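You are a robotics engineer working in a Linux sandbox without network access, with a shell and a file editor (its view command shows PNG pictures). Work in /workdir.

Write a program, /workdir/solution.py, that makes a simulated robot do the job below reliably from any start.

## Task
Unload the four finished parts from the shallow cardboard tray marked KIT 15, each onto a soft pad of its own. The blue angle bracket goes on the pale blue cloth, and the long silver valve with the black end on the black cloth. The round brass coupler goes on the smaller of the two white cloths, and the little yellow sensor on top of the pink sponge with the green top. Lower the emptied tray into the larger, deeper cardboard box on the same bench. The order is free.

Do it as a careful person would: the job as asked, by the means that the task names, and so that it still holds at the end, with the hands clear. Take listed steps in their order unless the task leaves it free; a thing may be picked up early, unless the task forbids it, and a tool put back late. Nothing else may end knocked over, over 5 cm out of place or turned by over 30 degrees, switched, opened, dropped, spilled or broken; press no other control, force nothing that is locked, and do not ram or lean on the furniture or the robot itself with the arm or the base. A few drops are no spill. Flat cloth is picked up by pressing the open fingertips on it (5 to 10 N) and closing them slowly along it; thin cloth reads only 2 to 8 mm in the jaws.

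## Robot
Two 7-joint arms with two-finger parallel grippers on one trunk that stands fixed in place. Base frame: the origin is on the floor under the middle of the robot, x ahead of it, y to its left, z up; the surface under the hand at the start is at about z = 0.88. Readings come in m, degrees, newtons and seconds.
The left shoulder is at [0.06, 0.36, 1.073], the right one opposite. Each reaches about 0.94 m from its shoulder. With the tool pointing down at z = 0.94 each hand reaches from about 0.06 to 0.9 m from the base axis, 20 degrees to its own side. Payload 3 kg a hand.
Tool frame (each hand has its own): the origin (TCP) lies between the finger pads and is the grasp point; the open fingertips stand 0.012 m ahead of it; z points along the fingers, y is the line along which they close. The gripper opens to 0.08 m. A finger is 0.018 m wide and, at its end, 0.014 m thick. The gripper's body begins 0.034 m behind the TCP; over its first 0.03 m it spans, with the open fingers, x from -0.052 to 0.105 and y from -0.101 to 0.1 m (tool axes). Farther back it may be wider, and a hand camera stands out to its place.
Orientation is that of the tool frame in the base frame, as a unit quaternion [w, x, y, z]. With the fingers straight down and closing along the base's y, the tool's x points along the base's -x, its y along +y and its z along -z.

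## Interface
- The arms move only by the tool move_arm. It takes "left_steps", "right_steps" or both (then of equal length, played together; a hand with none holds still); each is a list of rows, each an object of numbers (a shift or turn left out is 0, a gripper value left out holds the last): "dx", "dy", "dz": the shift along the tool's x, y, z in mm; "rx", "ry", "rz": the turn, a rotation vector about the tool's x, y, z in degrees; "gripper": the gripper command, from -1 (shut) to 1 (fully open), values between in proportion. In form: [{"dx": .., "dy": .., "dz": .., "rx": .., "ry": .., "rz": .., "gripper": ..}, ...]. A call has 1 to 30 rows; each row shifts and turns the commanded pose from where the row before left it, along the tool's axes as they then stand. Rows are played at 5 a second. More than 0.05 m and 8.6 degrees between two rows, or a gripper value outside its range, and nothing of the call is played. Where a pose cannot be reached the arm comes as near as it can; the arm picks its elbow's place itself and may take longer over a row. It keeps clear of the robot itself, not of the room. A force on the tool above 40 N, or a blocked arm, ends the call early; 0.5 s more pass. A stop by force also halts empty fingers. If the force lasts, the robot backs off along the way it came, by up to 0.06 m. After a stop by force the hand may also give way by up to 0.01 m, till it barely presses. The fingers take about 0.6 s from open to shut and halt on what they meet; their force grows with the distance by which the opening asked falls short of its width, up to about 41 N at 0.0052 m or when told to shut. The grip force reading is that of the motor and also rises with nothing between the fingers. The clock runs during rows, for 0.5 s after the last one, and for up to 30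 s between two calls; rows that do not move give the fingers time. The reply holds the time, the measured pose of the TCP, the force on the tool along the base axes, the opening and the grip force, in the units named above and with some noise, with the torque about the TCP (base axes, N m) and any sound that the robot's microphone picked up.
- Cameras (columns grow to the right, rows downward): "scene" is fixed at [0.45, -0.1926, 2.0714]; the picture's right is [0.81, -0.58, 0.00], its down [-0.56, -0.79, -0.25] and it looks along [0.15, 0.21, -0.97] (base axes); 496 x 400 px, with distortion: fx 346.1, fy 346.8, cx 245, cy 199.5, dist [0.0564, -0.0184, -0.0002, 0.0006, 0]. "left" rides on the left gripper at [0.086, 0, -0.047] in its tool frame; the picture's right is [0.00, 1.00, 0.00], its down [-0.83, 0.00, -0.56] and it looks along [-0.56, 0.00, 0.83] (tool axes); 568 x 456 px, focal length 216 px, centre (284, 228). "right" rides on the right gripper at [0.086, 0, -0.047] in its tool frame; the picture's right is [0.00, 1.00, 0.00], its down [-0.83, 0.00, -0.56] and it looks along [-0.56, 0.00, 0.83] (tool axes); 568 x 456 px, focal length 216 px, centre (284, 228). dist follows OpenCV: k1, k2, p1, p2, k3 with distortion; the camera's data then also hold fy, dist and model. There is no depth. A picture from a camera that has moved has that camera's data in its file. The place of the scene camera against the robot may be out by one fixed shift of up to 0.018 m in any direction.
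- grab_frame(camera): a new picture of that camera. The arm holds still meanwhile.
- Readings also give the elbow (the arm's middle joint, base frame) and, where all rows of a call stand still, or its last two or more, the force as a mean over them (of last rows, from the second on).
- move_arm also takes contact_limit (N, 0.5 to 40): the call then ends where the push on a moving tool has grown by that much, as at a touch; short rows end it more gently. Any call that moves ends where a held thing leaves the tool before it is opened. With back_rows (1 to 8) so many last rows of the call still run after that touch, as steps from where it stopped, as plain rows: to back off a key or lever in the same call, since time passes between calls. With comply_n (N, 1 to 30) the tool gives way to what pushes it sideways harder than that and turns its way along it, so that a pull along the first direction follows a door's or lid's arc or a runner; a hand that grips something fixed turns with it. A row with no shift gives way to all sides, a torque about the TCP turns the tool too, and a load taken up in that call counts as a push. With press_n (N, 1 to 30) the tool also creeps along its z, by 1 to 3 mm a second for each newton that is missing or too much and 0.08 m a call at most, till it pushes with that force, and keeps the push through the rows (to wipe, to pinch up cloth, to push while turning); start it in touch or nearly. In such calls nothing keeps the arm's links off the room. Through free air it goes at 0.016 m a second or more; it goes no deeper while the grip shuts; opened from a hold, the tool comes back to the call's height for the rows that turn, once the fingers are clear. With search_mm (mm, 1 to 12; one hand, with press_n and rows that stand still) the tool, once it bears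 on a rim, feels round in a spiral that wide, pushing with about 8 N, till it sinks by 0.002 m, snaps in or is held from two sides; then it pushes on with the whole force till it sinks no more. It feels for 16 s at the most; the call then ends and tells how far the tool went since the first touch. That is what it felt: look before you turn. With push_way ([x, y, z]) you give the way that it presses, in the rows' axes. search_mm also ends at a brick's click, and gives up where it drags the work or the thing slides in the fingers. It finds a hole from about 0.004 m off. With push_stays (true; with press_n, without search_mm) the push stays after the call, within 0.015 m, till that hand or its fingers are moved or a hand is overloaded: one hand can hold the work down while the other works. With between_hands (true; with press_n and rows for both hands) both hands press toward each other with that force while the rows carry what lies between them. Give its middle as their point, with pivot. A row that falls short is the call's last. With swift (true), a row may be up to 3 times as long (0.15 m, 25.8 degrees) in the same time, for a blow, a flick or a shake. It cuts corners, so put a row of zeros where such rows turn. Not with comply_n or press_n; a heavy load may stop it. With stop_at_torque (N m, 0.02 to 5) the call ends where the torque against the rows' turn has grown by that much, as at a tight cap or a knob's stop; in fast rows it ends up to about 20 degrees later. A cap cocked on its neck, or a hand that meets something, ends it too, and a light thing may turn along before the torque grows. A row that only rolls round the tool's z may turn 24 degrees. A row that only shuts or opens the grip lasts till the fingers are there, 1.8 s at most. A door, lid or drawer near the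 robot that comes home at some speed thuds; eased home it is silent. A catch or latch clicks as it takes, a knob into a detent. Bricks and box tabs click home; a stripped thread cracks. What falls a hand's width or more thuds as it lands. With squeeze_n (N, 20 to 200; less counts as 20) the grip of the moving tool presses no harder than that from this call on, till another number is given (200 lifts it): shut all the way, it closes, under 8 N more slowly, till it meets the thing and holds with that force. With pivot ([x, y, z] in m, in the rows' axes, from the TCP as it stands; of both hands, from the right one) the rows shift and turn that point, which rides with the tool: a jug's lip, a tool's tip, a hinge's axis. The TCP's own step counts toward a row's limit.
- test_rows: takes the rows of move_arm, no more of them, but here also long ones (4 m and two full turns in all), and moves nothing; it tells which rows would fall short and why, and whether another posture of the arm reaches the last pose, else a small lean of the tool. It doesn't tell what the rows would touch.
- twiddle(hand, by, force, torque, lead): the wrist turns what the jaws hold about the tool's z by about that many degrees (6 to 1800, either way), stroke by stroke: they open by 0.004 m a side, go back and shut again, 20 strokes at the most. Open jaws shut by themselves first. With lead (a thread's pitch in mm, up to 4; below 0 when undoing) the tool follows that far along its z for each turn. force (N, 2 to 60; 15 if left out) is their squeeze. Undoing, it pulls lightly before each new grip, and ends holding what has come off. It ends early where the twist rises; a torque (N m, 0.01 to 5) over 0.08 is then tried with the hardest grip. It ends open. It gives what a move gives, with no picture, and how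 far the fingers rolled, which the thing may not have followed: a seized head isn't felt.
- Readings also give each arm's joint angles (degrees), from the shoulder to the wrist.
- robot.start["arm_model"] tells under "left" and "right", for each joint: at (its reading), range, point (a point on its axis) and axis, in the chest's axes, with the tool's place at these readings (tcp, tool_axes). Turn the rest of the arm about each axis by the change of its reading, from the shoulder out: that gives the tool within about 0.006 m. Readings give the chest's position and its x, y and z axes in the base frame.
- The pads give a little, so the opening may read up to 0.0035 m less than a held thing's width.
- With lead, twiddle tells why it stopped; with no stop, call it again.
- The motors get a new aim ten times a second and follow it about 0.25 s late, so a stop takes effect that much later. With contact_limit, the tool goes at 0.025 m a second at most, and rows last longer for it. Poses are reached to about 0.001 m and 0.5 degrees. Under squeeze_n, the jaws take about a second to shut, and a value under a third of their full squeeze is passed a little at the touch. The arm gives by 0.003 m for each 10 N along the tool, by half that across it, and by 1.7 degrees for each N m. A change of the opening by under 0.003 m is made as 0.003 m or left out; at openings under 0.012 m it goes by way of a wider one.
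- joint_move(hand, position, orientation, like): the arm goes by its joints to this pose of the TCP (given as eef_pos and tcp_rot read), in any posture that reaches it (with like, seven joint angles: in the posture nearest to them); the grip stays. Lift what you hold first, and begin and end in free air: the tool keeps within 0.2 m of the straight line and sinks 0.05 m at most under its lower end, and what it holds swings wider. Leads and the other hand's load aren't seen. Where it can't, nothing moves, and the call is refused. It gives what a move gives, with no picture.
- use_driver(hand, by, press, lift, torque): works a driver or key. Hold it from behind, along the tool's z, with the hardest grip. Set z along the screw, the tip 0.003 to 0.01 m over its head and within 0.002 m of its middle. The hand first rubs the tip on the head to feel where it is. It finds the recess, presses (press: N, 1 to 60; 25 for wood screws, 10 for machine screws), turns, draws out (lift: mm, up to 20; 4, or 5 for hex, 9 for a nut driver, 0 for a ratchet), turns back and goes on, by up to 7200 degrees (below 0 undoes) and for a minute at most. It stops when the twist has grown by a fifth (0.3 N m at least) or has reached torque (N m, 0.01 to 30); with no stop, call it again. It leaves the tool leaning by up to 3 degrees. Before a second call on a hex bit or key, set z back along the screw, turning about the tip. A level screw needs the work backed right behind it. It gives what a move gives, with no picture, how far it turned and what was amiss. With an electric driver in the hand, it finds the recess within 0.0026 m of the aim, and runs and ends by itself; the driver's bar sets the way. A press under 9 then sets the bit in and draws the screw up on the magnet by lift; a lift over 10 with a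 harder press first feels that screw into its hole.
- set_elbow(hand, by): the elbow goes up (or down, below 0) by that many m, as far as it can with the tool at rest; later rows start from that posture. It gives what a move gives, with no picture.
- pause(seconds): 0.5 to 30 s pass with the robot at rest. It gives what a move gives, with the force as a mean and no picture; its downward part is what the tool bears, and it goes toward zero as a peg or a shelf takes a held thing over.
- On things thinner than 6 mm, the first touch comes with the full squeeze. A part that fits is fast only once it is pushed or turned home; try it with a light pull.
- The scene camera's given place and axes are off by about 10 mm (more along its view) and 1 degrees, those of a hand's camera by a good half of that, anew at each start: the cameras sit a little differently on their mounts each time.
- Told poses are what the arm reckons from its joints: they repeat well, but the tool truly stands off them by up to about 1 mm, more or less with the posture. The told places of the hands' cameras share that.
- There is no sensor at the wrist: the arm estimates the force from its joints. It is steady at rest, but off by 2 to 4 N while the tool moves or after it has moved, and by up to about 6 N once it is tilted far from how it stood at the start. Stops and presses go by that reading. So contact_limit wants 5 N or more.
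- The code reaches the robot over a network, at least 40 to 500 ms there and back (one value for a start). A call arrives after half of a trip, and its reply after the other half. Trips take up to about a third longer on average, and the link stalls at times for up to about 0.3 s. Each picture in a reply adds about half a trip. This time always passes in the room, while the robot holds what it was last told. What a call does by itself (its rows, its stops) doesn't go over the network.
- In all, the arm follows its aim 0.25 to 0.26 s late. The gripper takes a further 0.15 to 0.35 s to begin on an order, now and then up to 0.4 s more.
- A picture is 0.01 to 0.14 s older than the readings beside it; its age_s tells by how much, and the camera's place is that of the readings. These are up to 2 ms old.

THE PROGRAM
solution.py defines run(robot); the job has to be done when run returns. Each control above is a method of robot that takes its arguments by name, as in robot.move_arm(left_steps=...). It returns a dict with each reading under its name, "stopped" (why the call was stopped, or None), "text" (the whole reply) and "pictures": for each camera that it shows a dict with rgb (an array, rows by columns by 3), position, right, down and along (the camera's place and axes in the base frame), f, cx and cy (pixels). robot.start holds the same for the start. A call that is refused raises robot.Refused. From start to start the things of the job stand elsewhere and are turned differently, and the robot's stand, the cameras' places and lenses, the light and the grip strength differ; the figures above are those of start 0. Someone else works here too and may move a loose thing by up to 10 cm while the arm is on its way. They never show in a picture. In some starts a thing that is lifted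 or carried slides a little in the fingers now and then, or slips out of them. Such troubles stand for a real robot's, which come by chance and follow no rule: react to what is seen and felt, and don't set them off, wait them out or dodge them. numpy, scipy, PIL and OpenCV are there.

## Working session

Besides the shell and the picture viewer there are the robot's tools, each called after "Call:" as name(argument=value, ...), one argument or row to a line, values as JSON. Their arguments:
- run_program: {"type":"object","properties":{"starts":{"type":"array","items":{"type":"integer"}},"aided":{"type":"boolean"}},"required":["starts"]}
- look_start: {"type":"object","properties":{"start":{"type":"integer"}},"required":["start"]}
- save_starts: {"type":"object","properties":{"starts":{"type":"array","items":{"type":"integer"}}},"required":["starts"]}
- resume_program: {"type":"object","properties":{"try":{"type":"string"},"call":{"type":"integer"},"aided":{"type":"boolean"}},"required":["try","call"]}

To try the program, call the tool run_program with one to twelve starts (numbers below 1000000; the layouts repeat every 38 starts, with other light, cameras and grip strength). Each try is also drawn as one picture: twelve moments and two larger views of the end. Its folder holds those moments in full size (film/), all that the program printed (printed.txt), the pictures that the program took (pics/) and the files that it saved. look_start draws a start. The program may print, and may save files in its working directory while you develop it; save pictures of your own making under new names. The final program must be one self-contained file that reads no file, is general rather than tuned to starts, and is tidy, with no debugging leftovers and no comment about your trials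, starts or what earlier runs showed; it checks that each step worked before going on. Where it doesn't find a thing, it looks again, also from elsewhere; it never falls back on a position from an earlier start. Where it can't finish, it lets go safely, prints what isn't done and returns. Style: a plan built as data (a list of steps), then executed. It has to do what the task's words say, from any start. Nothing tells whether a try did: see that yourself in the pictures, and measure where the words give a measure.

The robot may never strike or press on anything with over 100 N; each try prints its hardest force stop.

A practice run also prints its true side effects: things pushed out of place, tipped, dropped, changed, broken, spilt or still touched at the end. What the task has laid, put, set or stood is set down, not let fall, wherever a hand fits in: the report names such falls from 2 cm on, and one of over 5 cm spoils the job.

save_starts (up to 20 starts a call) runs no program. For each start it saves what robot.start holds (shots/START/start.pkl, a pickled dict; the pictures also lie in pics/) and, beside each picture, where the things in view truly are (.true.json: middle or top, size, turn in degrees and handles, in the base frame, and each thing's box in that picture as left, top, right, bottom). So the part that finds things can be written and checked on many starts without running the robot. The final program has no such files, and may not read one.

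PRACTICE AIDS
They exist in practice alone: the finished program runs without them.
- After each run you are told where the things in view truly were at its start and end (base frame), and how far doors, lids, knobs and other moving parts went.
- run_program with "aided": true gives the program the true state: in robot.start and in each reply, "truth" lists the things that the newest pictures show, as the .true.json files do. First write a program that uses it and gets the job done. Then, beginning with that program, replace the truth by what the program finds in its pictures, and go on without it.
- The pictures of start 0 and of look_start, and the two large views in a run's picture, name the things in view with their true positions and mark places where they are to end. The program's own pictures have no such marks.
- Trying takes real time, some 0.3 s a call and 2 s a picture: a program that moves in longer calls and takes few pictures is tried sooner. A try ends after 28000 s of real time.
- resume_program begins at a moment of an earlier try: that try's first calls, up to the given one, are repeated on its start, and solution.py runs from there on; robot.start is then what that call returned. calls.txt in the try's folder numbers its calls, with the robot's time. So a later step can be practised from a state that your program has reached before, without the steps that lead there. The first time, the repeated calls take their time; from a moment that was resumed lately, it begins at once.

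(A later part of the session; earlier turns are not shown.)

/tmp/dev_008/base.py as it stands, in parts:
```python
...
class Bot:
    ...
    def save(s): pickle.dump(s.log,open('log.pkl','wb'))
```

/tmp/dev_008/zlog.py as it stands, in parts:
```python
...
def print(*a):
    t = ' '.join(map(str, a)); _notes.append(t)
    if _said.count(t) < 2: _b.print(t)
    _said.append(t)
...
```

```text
truly, at the start (base frame, m): angle bracket middle [0.537, 0.116, 0.906], turned -90.0 degrees; test square middle [0.8, 0.16, 0.88], its own corners [[0.907, 0.046, 0.88], [0.913, 0.266, 0.88], [0.693, 0.273, 0.88], [0.687, 0.053, 0.88]], 100% lying open; solenoid valve middle [0.459, 0.001, 0.904], turned -90.0 degrees; test square middle [0.8, -0.11, 0.88], its own corners [[0.899, -0.23, 0.88], [0.92, -0.011, 0.88], [0.7, 0.009, 0.88], [0.68, -0.21, 0.88]], 100% lying open; air coupler middle [0.534, 0.006, 0.903], turned -90.0 degrees; shop rag middle [0.843, 0.418, 0.881], its own corners [[0.758, 0.494, 0.881], [0.767, 0.337, 0.881], [0.924, 0.343, 0.881], [0.915, 0.5, 0.881]], 100% lying open; proximity sensor middle [0.462, 0.111, 0.895], turned -90.0 degrees; scouring sponge middle [0.287, 0.205, 0.896]; kit box middle [0.5, 0.057, 0.902], turned -90.0 degrees; shipping box middle [0.46, -0.367, 0.925], turned 27.0 degrees; mixer hood middle [0.59, 0.6, 1.083], turned to -0.0 degrees (shut 0.0, open 80.0); mixer turntable middle [0.56, 0.6, 0.992], turned to 0.0 degrees (shut 0.0, open 360.0); ink mixer speed dial middle [0.704, 0.515, 0.936], turned to -0.0 degrees (shut 0.0, open 60.0); ink tub middle [0.355, -0.26, 1.636], turned 107.0 degrees
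truly, at the end (base frame, m): angle bracket middle [0.802, 0.162, 0.903], turned -32.0 degrees; test square middle [0.8, 0.16, 0.88], its own corners [[0.907, 0.047, 0.88], [0.913, 0.266, 0.88], [0.694, 0.273, 0.88], [0.687, 0.053, 0.88]], 100% lying open; solenoid valve middle [0.8, -0.112, 0.9], turned -108.0 degrees; test square middle [0.8, -0.11, 0.88], its own corners [[0.899, -0.23, 0.88], [0.92, -0.011, 0.88], [0.701, 0.01, 0.88], [0.68, -0.21, 0.88]], 100% lying open; air coupler middle [0.843, 0.416, 0.9], turned 37.0 degrees; shop rag middle [0.843, 0.418, 0.881], its own corners [[0.758, 0.494, 0.881], [0.767, 0.337, 0.881], [0.924, 0.343, 0.881], [0.915, 0.5, 0.881]], 100% lying open; proximity sensor middle [0.288, 0.203, 0.923], turned -14.0 degrees; scouring sponge middle [0.287, 0.205, 0.896]; kit box middle [0.467, -0.363, 0.906], turned -153.0 degrees; shipping box middle [0.46, -0.367, 0.925], turned 27.0 degrees; mixer hood middle [0.59, 0.6, 1.083], turned to -0.0 degrees (shut 0.0, open 80.0); mixer turntable middle [0.56, 0.6, 0.992], turned to 0.0 degrees (shut 0.0, open 360.0); ink mixer speed dial middle [0.704, 0.515, 0.936], turned to -0.0 degrees (shut 0.0, open 60.0); ink tub middle [0.355, -0.4, 1.636], turned 74.0 degrees
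truly, parts that move: mixer hood turns from 0 (shut) to 80 (open) degrees: -0 at the start, -0 to -0 on the way, -0 at the end; mixer turntable turns from 0 (shut) to 360 (open) degrees: 0 at the start, 0 to 0 on the way, 0 at the end; ink mixer speed dial turns from 0 (shut) to 60 (open) degrees: -0 at the start, -0 to -0 on the way, -0 at the end; ink mixer mix button slides from 0 (shut) to 4 (open) mm: -0 at the start, -0 to -0 on the way, -0 at the end
the valve slipped out of the fingers
the tray slipped out of the fingers
done: bracket to the blue cloth
done: valve to the black cloth
done: coupler to the small white cloth
done: sensor to the sponge
done: tray to the box

start 52348: the program ran to its end; ended at 234 s after 122 calls; force stops 0; side effects: none; picture: runs/028_start52348/film.png
truly, at the start (base frame, m): angle bracket middle [0.825, -0.159, 0.906], turned 90.0 degrees; test square middle [0.45, -0.11, 0.88], its own corners [[0.343, 0.003, 0.88], [0.337, -0.217, 0.88], [0.557, -0.223, 0.88], [0.563, -0.003, 0.88]], 100% lying open; solenoid valve middle [0.903, -0.044, 0.904], turned 90.0 degrees; test square middle [0.45, 0.16, 0.88], its own corners [[0.35, 0.28, 0.88], [0.33, 0.06, 0.88], [0.55, 0.04, 0.88], [0.57, 0.26, 0.88]], 100% lying open; air coupler middle [0.828, -0.049, 0.903], turned 90.0 degrees; shop rag middle [0.407, -0.368, 0.881], its own corners [[0.492, -0.444, 0.881], [0.483, -0.287, 0.881], [0.326, -0.293, 0.881], [0.335, -0.451, 0.881]], 100% lying open; proximity sensor middle [0.9, -0.154, 0.895], turned 90.0 degrees; scouring sponge middle [0.805, -0.341, 0.896]; kit box middle [0.862, -0.1, 0.902], turned 90.0 degrees; shipping box middle [0.806, 0.319, 0.925], turned 53.0 degrees; mixer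 hood middle [0.66, -0.55, 1.083], turned to -0.0 degrees (shut 0.0, open 80.0); ink mixer speed dial middle [0.546, -0.465, 0.936], turned to -0.0 degrees (shut 0.0, open 60.0); mixer turntable middle [0.69, -0.55, 0.992], turned to 0.0 degrees (shut 0.0, open 360.0); ink mixer mix button middle [0.552, -0.635, 0.944], slid to -0.0 (shut 0.0, open 0.004)
truly, at the end (base frame, m): angle bracket middle [0.45, -0.11, 0.903], turned 104.0 degrees; test square middle [0.45, -0.11, 0.88], its own corners [[0.343, 0.003, 0.88], [0.337, -0.217, 0.88], [0.557, -0.223, 0.88], [0.563, -0.003, 0.88]], 100% lying open; solenoid valve middle [0.451, 0.16, 0.9], turned 115.0 degrees; test square middle [0.45, 0.16, 0.88], its own corners [[0.35, 0.28, 0.88], [0.33, 0.06, 0.88], [0.55, 0.04, 0.88], [0.57, 0.26, 0.88]], 100% lying open; air coupler middle [0.407, -0.368, 0.9], turned -18.0 degrees; shop rag middle [0.407, -0.368, 0.881], its own corners [[0.492, -0.444, 0.881], [0.483, -0.287, 0.881], [0.326, -0.293, 0.881], [0.335, -0.451, 0.881]], 100% lying open; proximity sensor middle [0.805, -0.339, 0.923], turned -100.0 degrees; scouring sponge middle [0.805, -0.341, 0.896]; kit box middle [0.815, 0.314, 0.906], turned 53.0 degrees; shipping box middle [0.806, 0.319, 0.925], turned 53.0 degrees; mixer hood middle [0.66, -0.55, 1.083], turned to -0.0 degrees (shut 0.0, open 80.0); ink mixer speed dial middle [0.546, -0.465, 0.936], turned to -0.0 degrees (shut 0.0, open 60.0); test square middle [0.45, 0.43, 0.88], its own corners [[0.335, 0.535, 0.88], [0.345, 0.315, 0.88], [0.565, 0.325, 0.88], [0.555, 0.545, 0.88]], 100% lying open; ink mixer mix button middle [0.552, -0.635, 0.944], slid to -0.0 (shut 0.0, open 0.004); mixer turntable middle [0.69, -0.55, 0.992], turned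 to 0.0 degrees (shut 0.0, open 360.0); ink batch tub middle [0.452, -0.801, 0.936], turned -95.0 degrees
truly, parts that move: mixer hood turns from 0 (shut) to 80 (open) degrees: -0 at the start, -0 to -0 on the way, -0 at the end; ink mixer speed dial turns from 0 (shut) to 60 (open) degrees: -0 at the start, -0 to -0 on the way, -0 at the end; mixer turntable turns from 0 (shut) to 360 (open) degrees: 0 at the start, 0 to 0 on the way, 0 at the end; ink mixer mix button slides from 0 (shut) to 4 (open) mm: -0 at the start, -0 to -0 on the way, -0 at the end
done: bracket to the blue cloth
done: valve to the black cloth
done: coupler to the small white cloth
done: sensor to the sponge
done: tray to the box
```

View /workdir/runs/028_start50204/film.png

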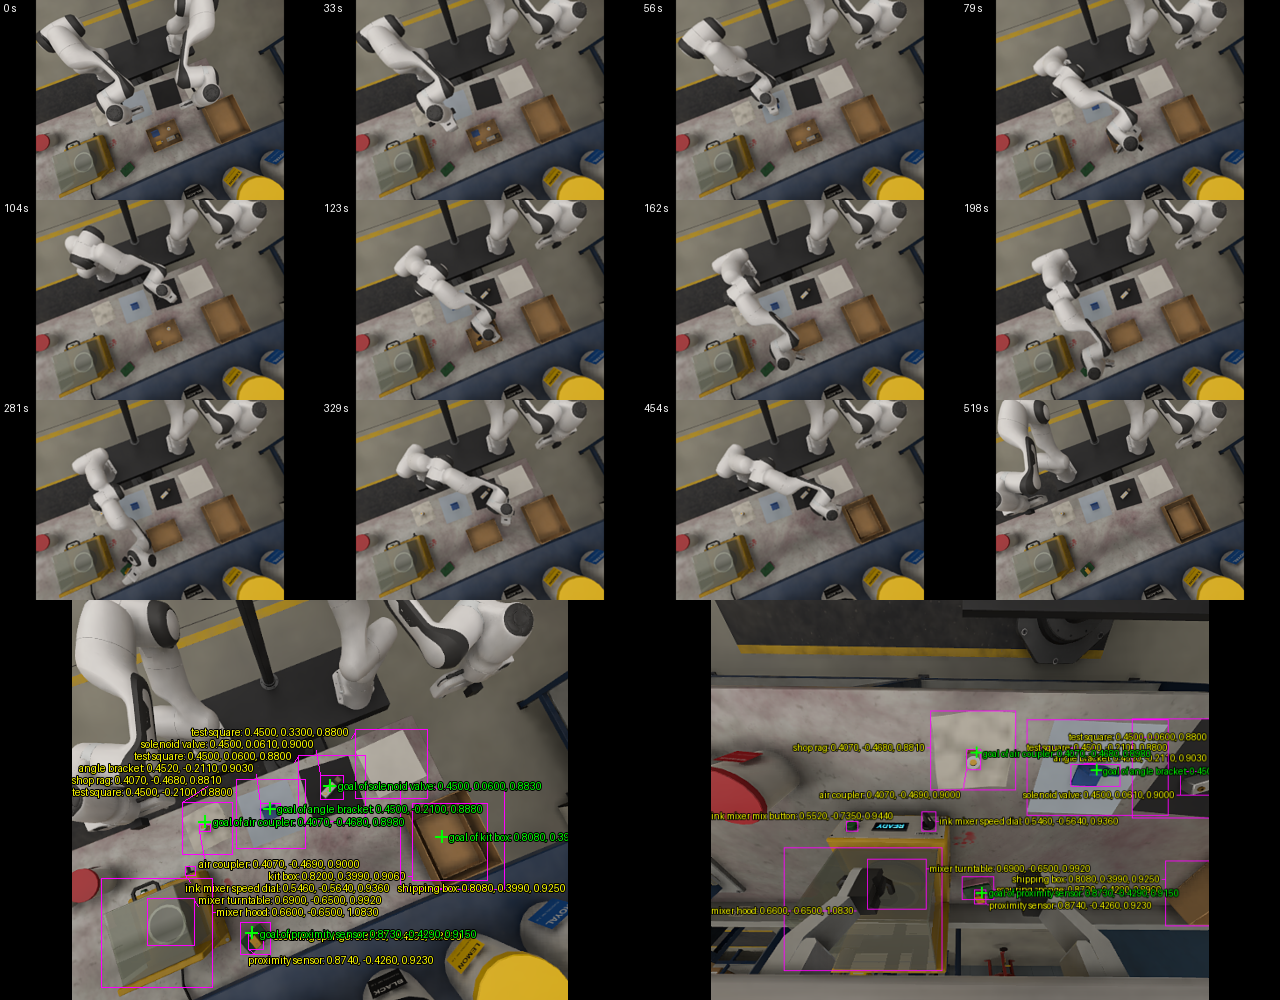

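```bash
cd /workdir && python - <<'E'
from PIL import Image, ImageDraw
import glob,os
d='runs/028_start50204/pics/'
f=[x for x in sorted(glob.glob(d+'*.png')) if 'scene' not in x]
print(len(f),[os.path.basename(x)[:-4] for x in f])
f=f[17:]
w,h=284,228
s=Image.new('RGB',(w*7,h*((len(f)+6)//7)))
for i,k in enumerate(f):
    im=Image.open(k).resize((w,h)); ImageDraw.Draw(im).text((2,2),os.path.basename(k)[:-4],fill='red'); s.paste(im,(w*(i%7),h*(i//7)))
s.save('tmp/a.png')
E
```

```text
54 ['000_left', '000_right', '002_left', '005_left', '007_right', '010_right', '014_right', '018_right', '026_right', '034_right', '046_right', '050_right', '054_right', '061_right', '071_right', '075_right', '083_right', '092_right', '097_right', '113_right', '116_right', '118_right', '121_right', '125_right', '128_right', '130_right', '133_right', '137_right', '148_right', '157_right', '160_right', '164_right', '167_right', '173_right', '181_right', '184_right', '195_left', '198_left', '201_left', '207_left', '215_left', '218_right', '220_right', '222_right', '224_right', '228_right', '234_right', '241_right', '245_right', '250_left', '253_right', '257_right', '259_right', '261_right']
```

View /workdir/tmp/a.png

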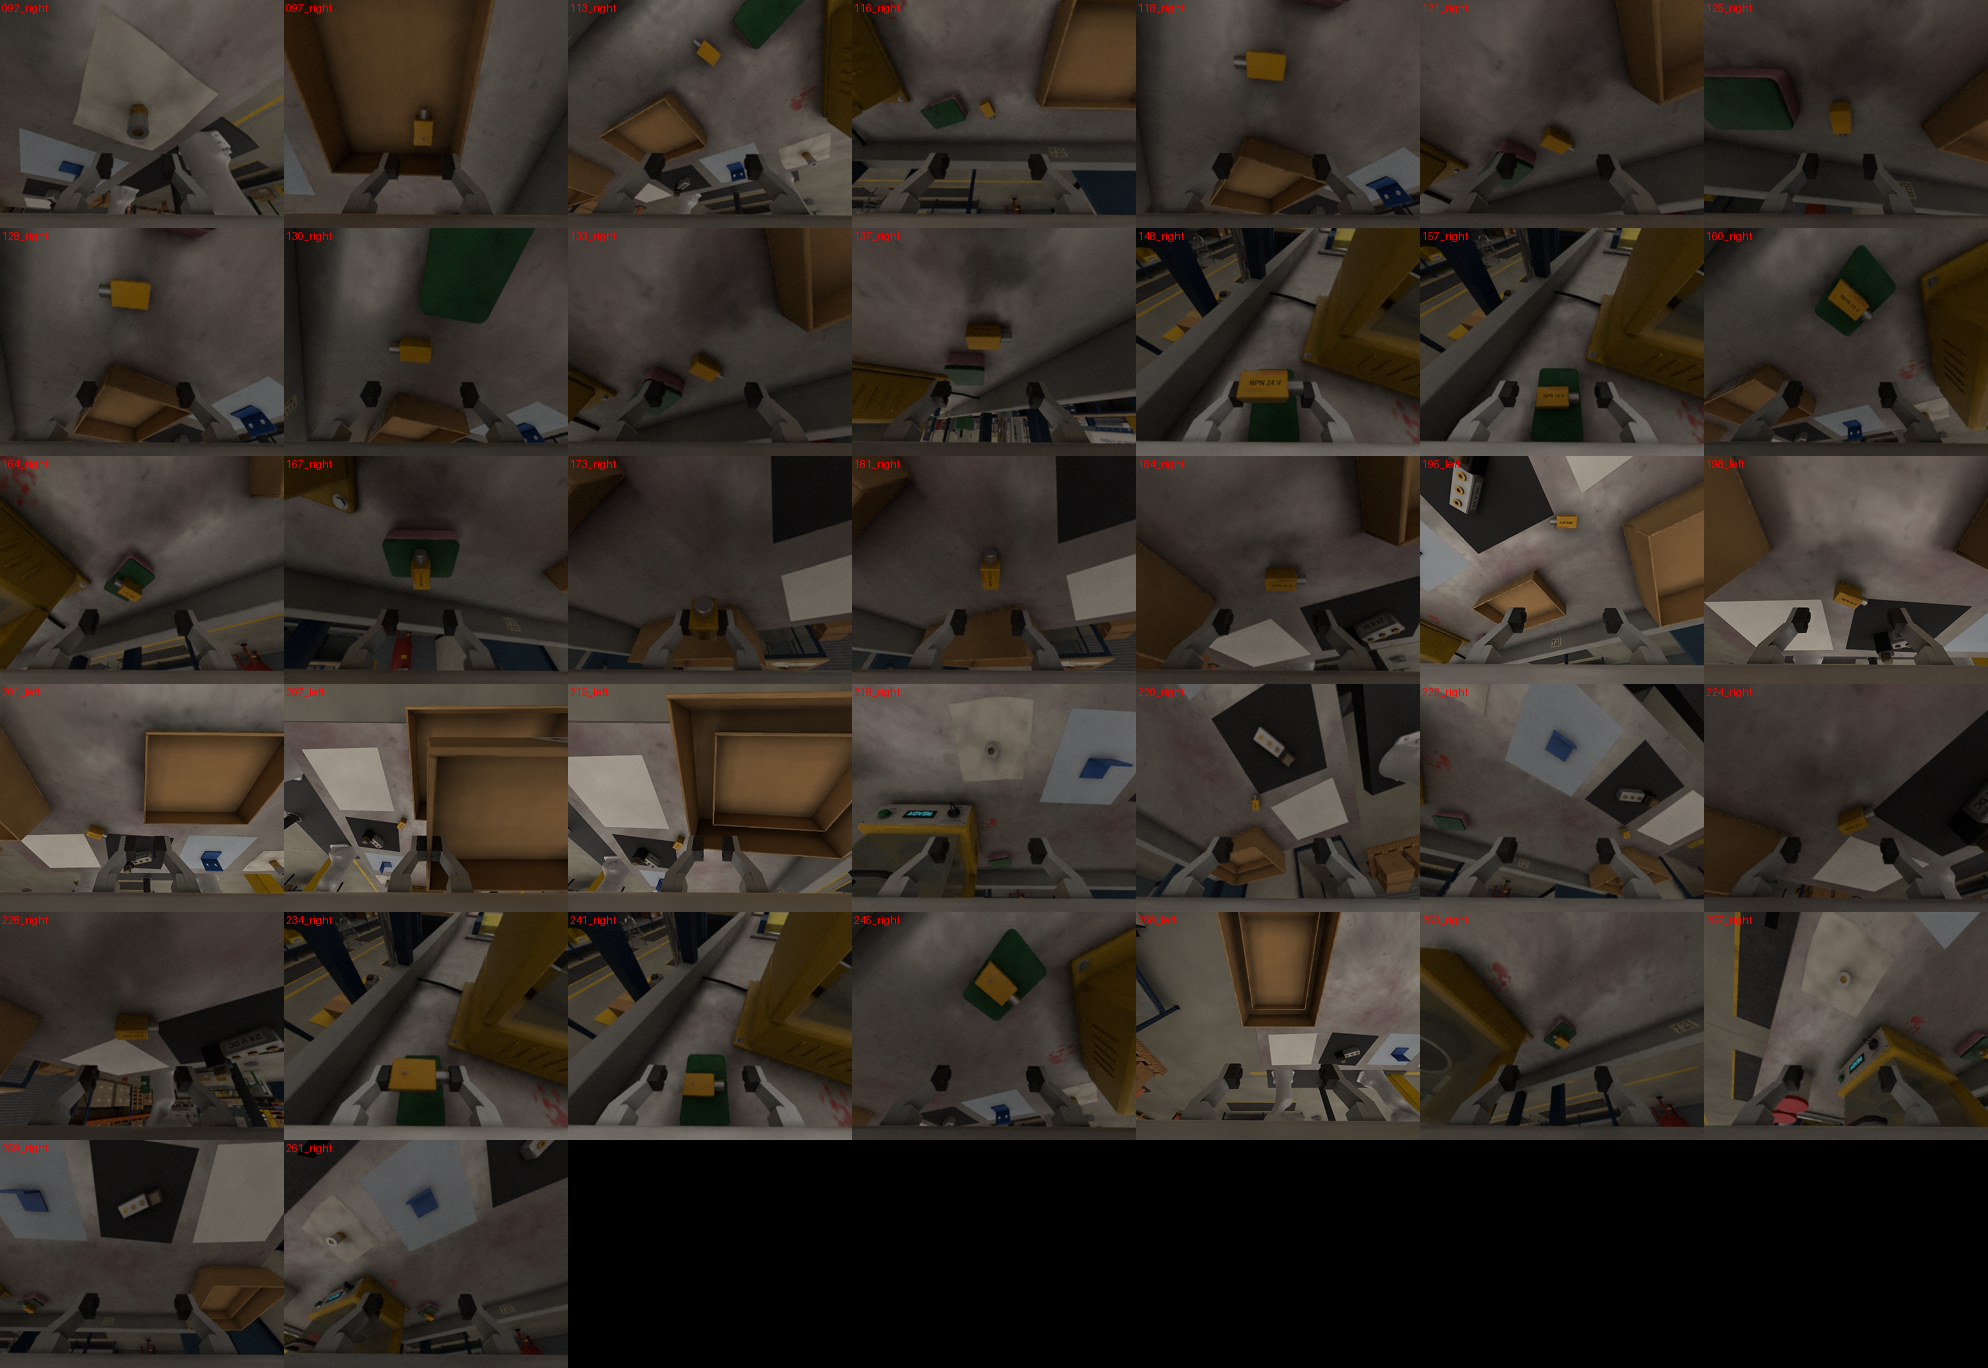

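```bash
cd /workdir && python - <<'E'
from PIL import Image, ImageDraw
import glob,os
runs=sorted(glob.glob('runs/027_*'))+sorted(glob.glob('runs/028_*'))
w,h=330,266
s=Image.new('RGB',(w*6,h*4))
for i,r in enumerate(runs):
    k=sorted(glob.glob(r+'/film/*.png'))[-1]
    im=Image.open(k).convert('RGB').resize((w,h)); ImageDraw.Draw(im).text((2,2),r[5:],fill='yellow'); s.paste(im,(w*(i%6),h*(i//6)))
s.save('tmp/a.png')
E
cmp solution.py tmp/final_027.py && cmp solution.py runs/028_start52348/solution.py && echo "same file as tried"
grep -c "slipped" runs/027_*/printed.txt runs/028_*/printed.txt | grep -v ":0"; grep -h -E "slipped|no longer|NOT" runs/027_*/printed.txt runs/028_*/printed.txt | sort | uniq -c; grep -n "#" solution.py | cut -c1-150
```

```text
same file as tried
runs/027_start31/printed.txt:2
runs/027_start35/printed.txt:1
runs/028_start49936/printed.txt:1
runs/028_start50204/printed.txt:1
runs/028_start52080/printed.txt:2
      2 the sensor slipped out of the fingers
      1 the tray slipped out of the fingers
      1 the valve is no longer where it was
      4 the valve slipped out of the fingers
18:# ---------------------------------------------------------------------------------------- geometry
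75:# ------------------------------------------------------------------------------------------ shapes
163:    # The ink mixer is bolted to the bench, so it also tells where the rail, the shelf and the press behind it are.
182:# ------------------------------------------------------------------------------------------ vision
185:# Each material as soft ranges (zero, full, full, zero) of its brightness against the bench's, of the
186:# strength and hue (degrees) of its log colour ratios, and of its cream tint.
204:# How closely an outline can be told, in metres; a rag is only roughly square.
587:# -------------------------------------------------------------------------------------------- arms
764:# ---------------------------------------------------------------------------------------- planning
766:# Where a thing may be gripped, in its own frame: block, point (mm), closing direction, width (mm); and a cost.
781:# How high a thing is carried; depths of the TCP under its top and plays of the open fingers, each with a cost;
782:# how far past the expected touch it is lowered.
788:# The cost of leaving the sensor in each of its rests, by how hard it is to set upright from there.
789:# The other parts may lie as they fell.
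793:# A grip, a set-down or a viewpoint: the tool's pose, and the posture at which the way down to it begins.
795:# What a hand holds or is about to hold: the thing's pose in the tool frame and where it lay, its width there,
796:# and the opening that goes around it.
798:# A way to slide a thing: the stance in which it is touched, the hold if it is gripped, the shift, all that it moves.
1163:# ----------------------------------------------------------------------------------- what lies where
1166:# Each of these is looked for after the ones before it, which hide it or look like it.
1168:# Goals that are no things: any bare place within good reach, and the place that a thing was taken from.
1171:# How well an outline has to match, and how much of it has to show, to tell that a thing is still in its place,
1172:# that it is in a new place, and that there is no need to try other places.
1174:# The last two matches have to be better by this much for things with long, plain edges, which partly fit anywhere.
1315:# ----------------------------------------------------------------------------------------- the job
1326:# Costs of a transfer: worth pulling the tray nearer for, worth dragging the part for; of a stop to grip it anew.
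1328:# Forces (N): of a light press, a touch, something in the way, something in the way of a slide; the grip's limit.
1330:# How far the box may stand from where it stood before the tray fell, and how far it is slid back at most.
1332:# Up to this height of the TCP the wrist passes under the shelf with room to spare.
1335:# A thing's way to a goal: the grip and the hold with which it is carried.
1348:    # Moving about
1388:    # Looking
1514:    # Choosing
1541:    # Handling
```

View /workdir/tmp/a.png

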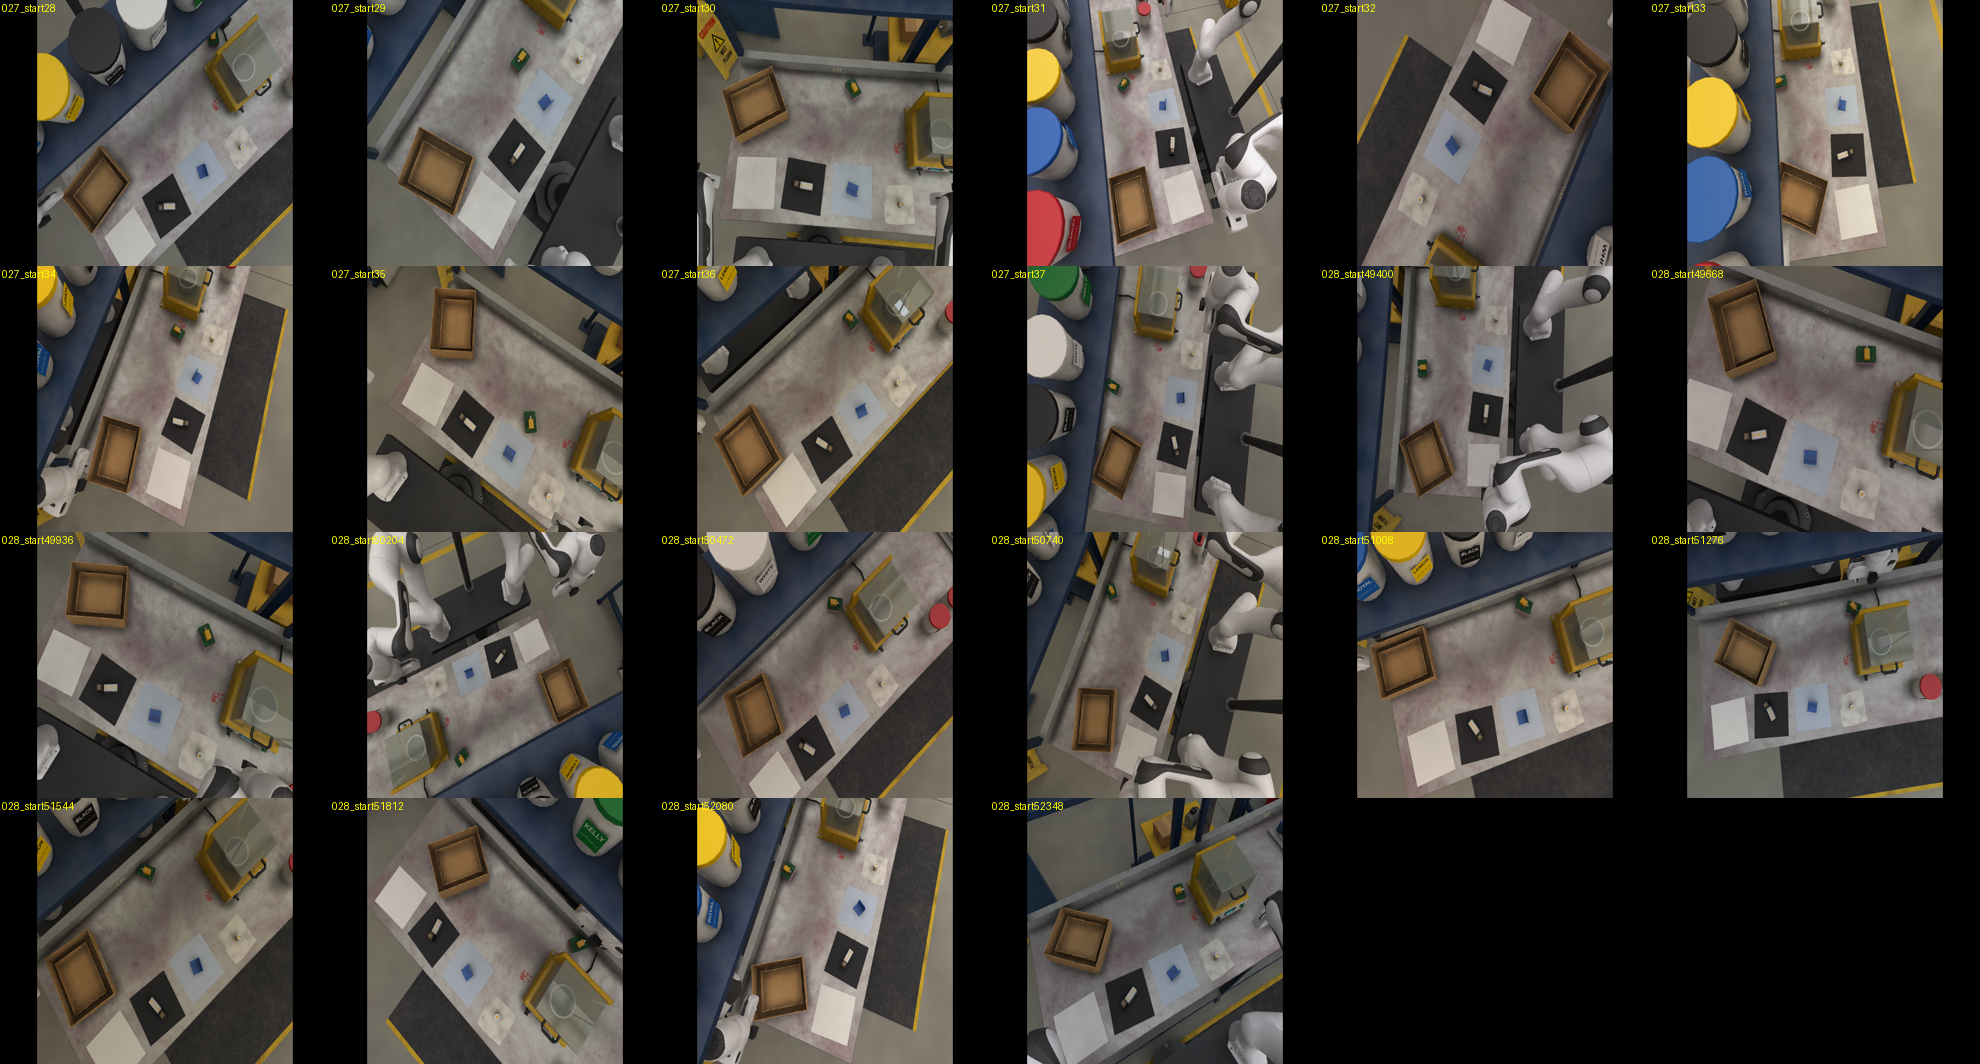

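View /workdir/runs/028_start51812/film.png

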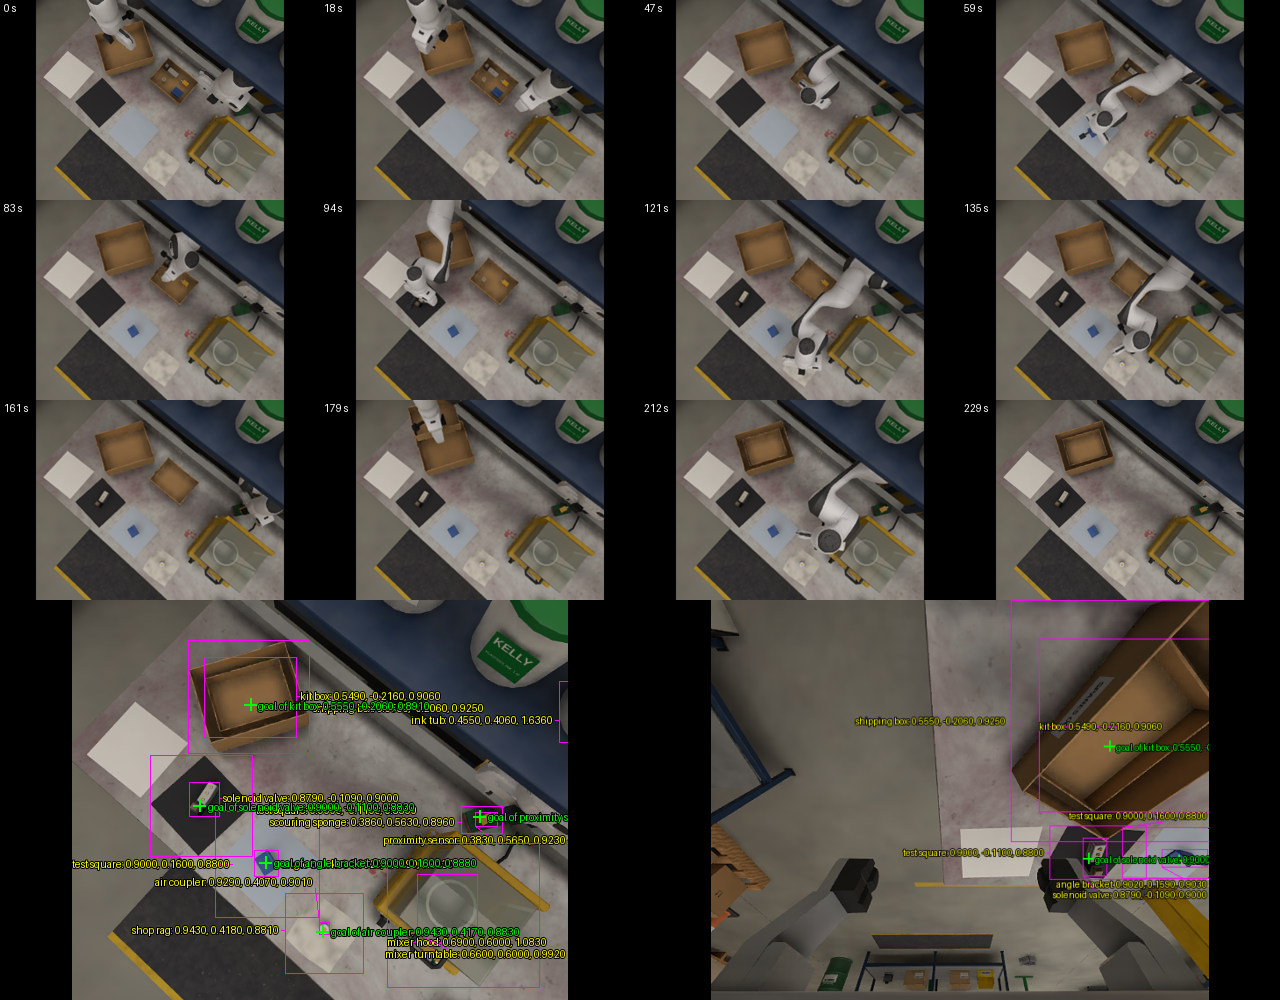

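```bash
cd /workdir && grep -n -A22 "^def parking_place" solution.py
```

```text
1104:def parking_place(arm, room):
1105-    """A stance high up and far out on the arm's own side."""
1106-    places = list(product((0.36, 0.44, 0.52), (0.5, 0.44, 0.38, 0.32, 0.26, 0.2)))
1107-    poses = np.array([frame(DOWN, (x, y * arm.outward, BENCH + 0.33)) for x, y in places])
1108-    return best_stance(arm, room, poses, np.array([4 * x - 12 * y for x, y in places]),
1109-                       hand_spheres(FULL_OPENING) + (0, 0, 0, 0.03))
1110-
1111-
1112-def waypoints(arm, goal, count=400):
1113-    """Random postures around the straight way to the goal, with the tool turned as it is on that way."""
1114-    spread = np.linspace(0.12, 1, count)[:, None]
1115-    seeds = arm.joints + RANDOM.choice([0, 0.25, 0.5, 0.75, 1], (count, 1)) * (goal - arm.joints)
1116-    shifts = 0.32 * spread * RANDOM.uniform((-1, -1, -0.4), 1, (count, 3))
1117-    poses = moved(arm.tool_at(seeds), np.maximum(shifts, (-1, -1, 0)))
1118-    seeds[:, 2:3] += RANDOM.choice([0, 0, -0.8, 0.8], (count, 1)) * spread
1119-    postures, reached = arm.solve(poses, seeds)
1120-    return postures[reached & (np.abs(postures - seeds).max(1) < 1.5)]
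1121-
1122-
1123-def route(arm, room, goal, shunned=()):
1124-    """Postures that lead to the goal by straight joint moves, clear of everything and no higher than need be.
1125-
1126-    The TCP passes over none of the shunned things. None if no such way is found."""
```

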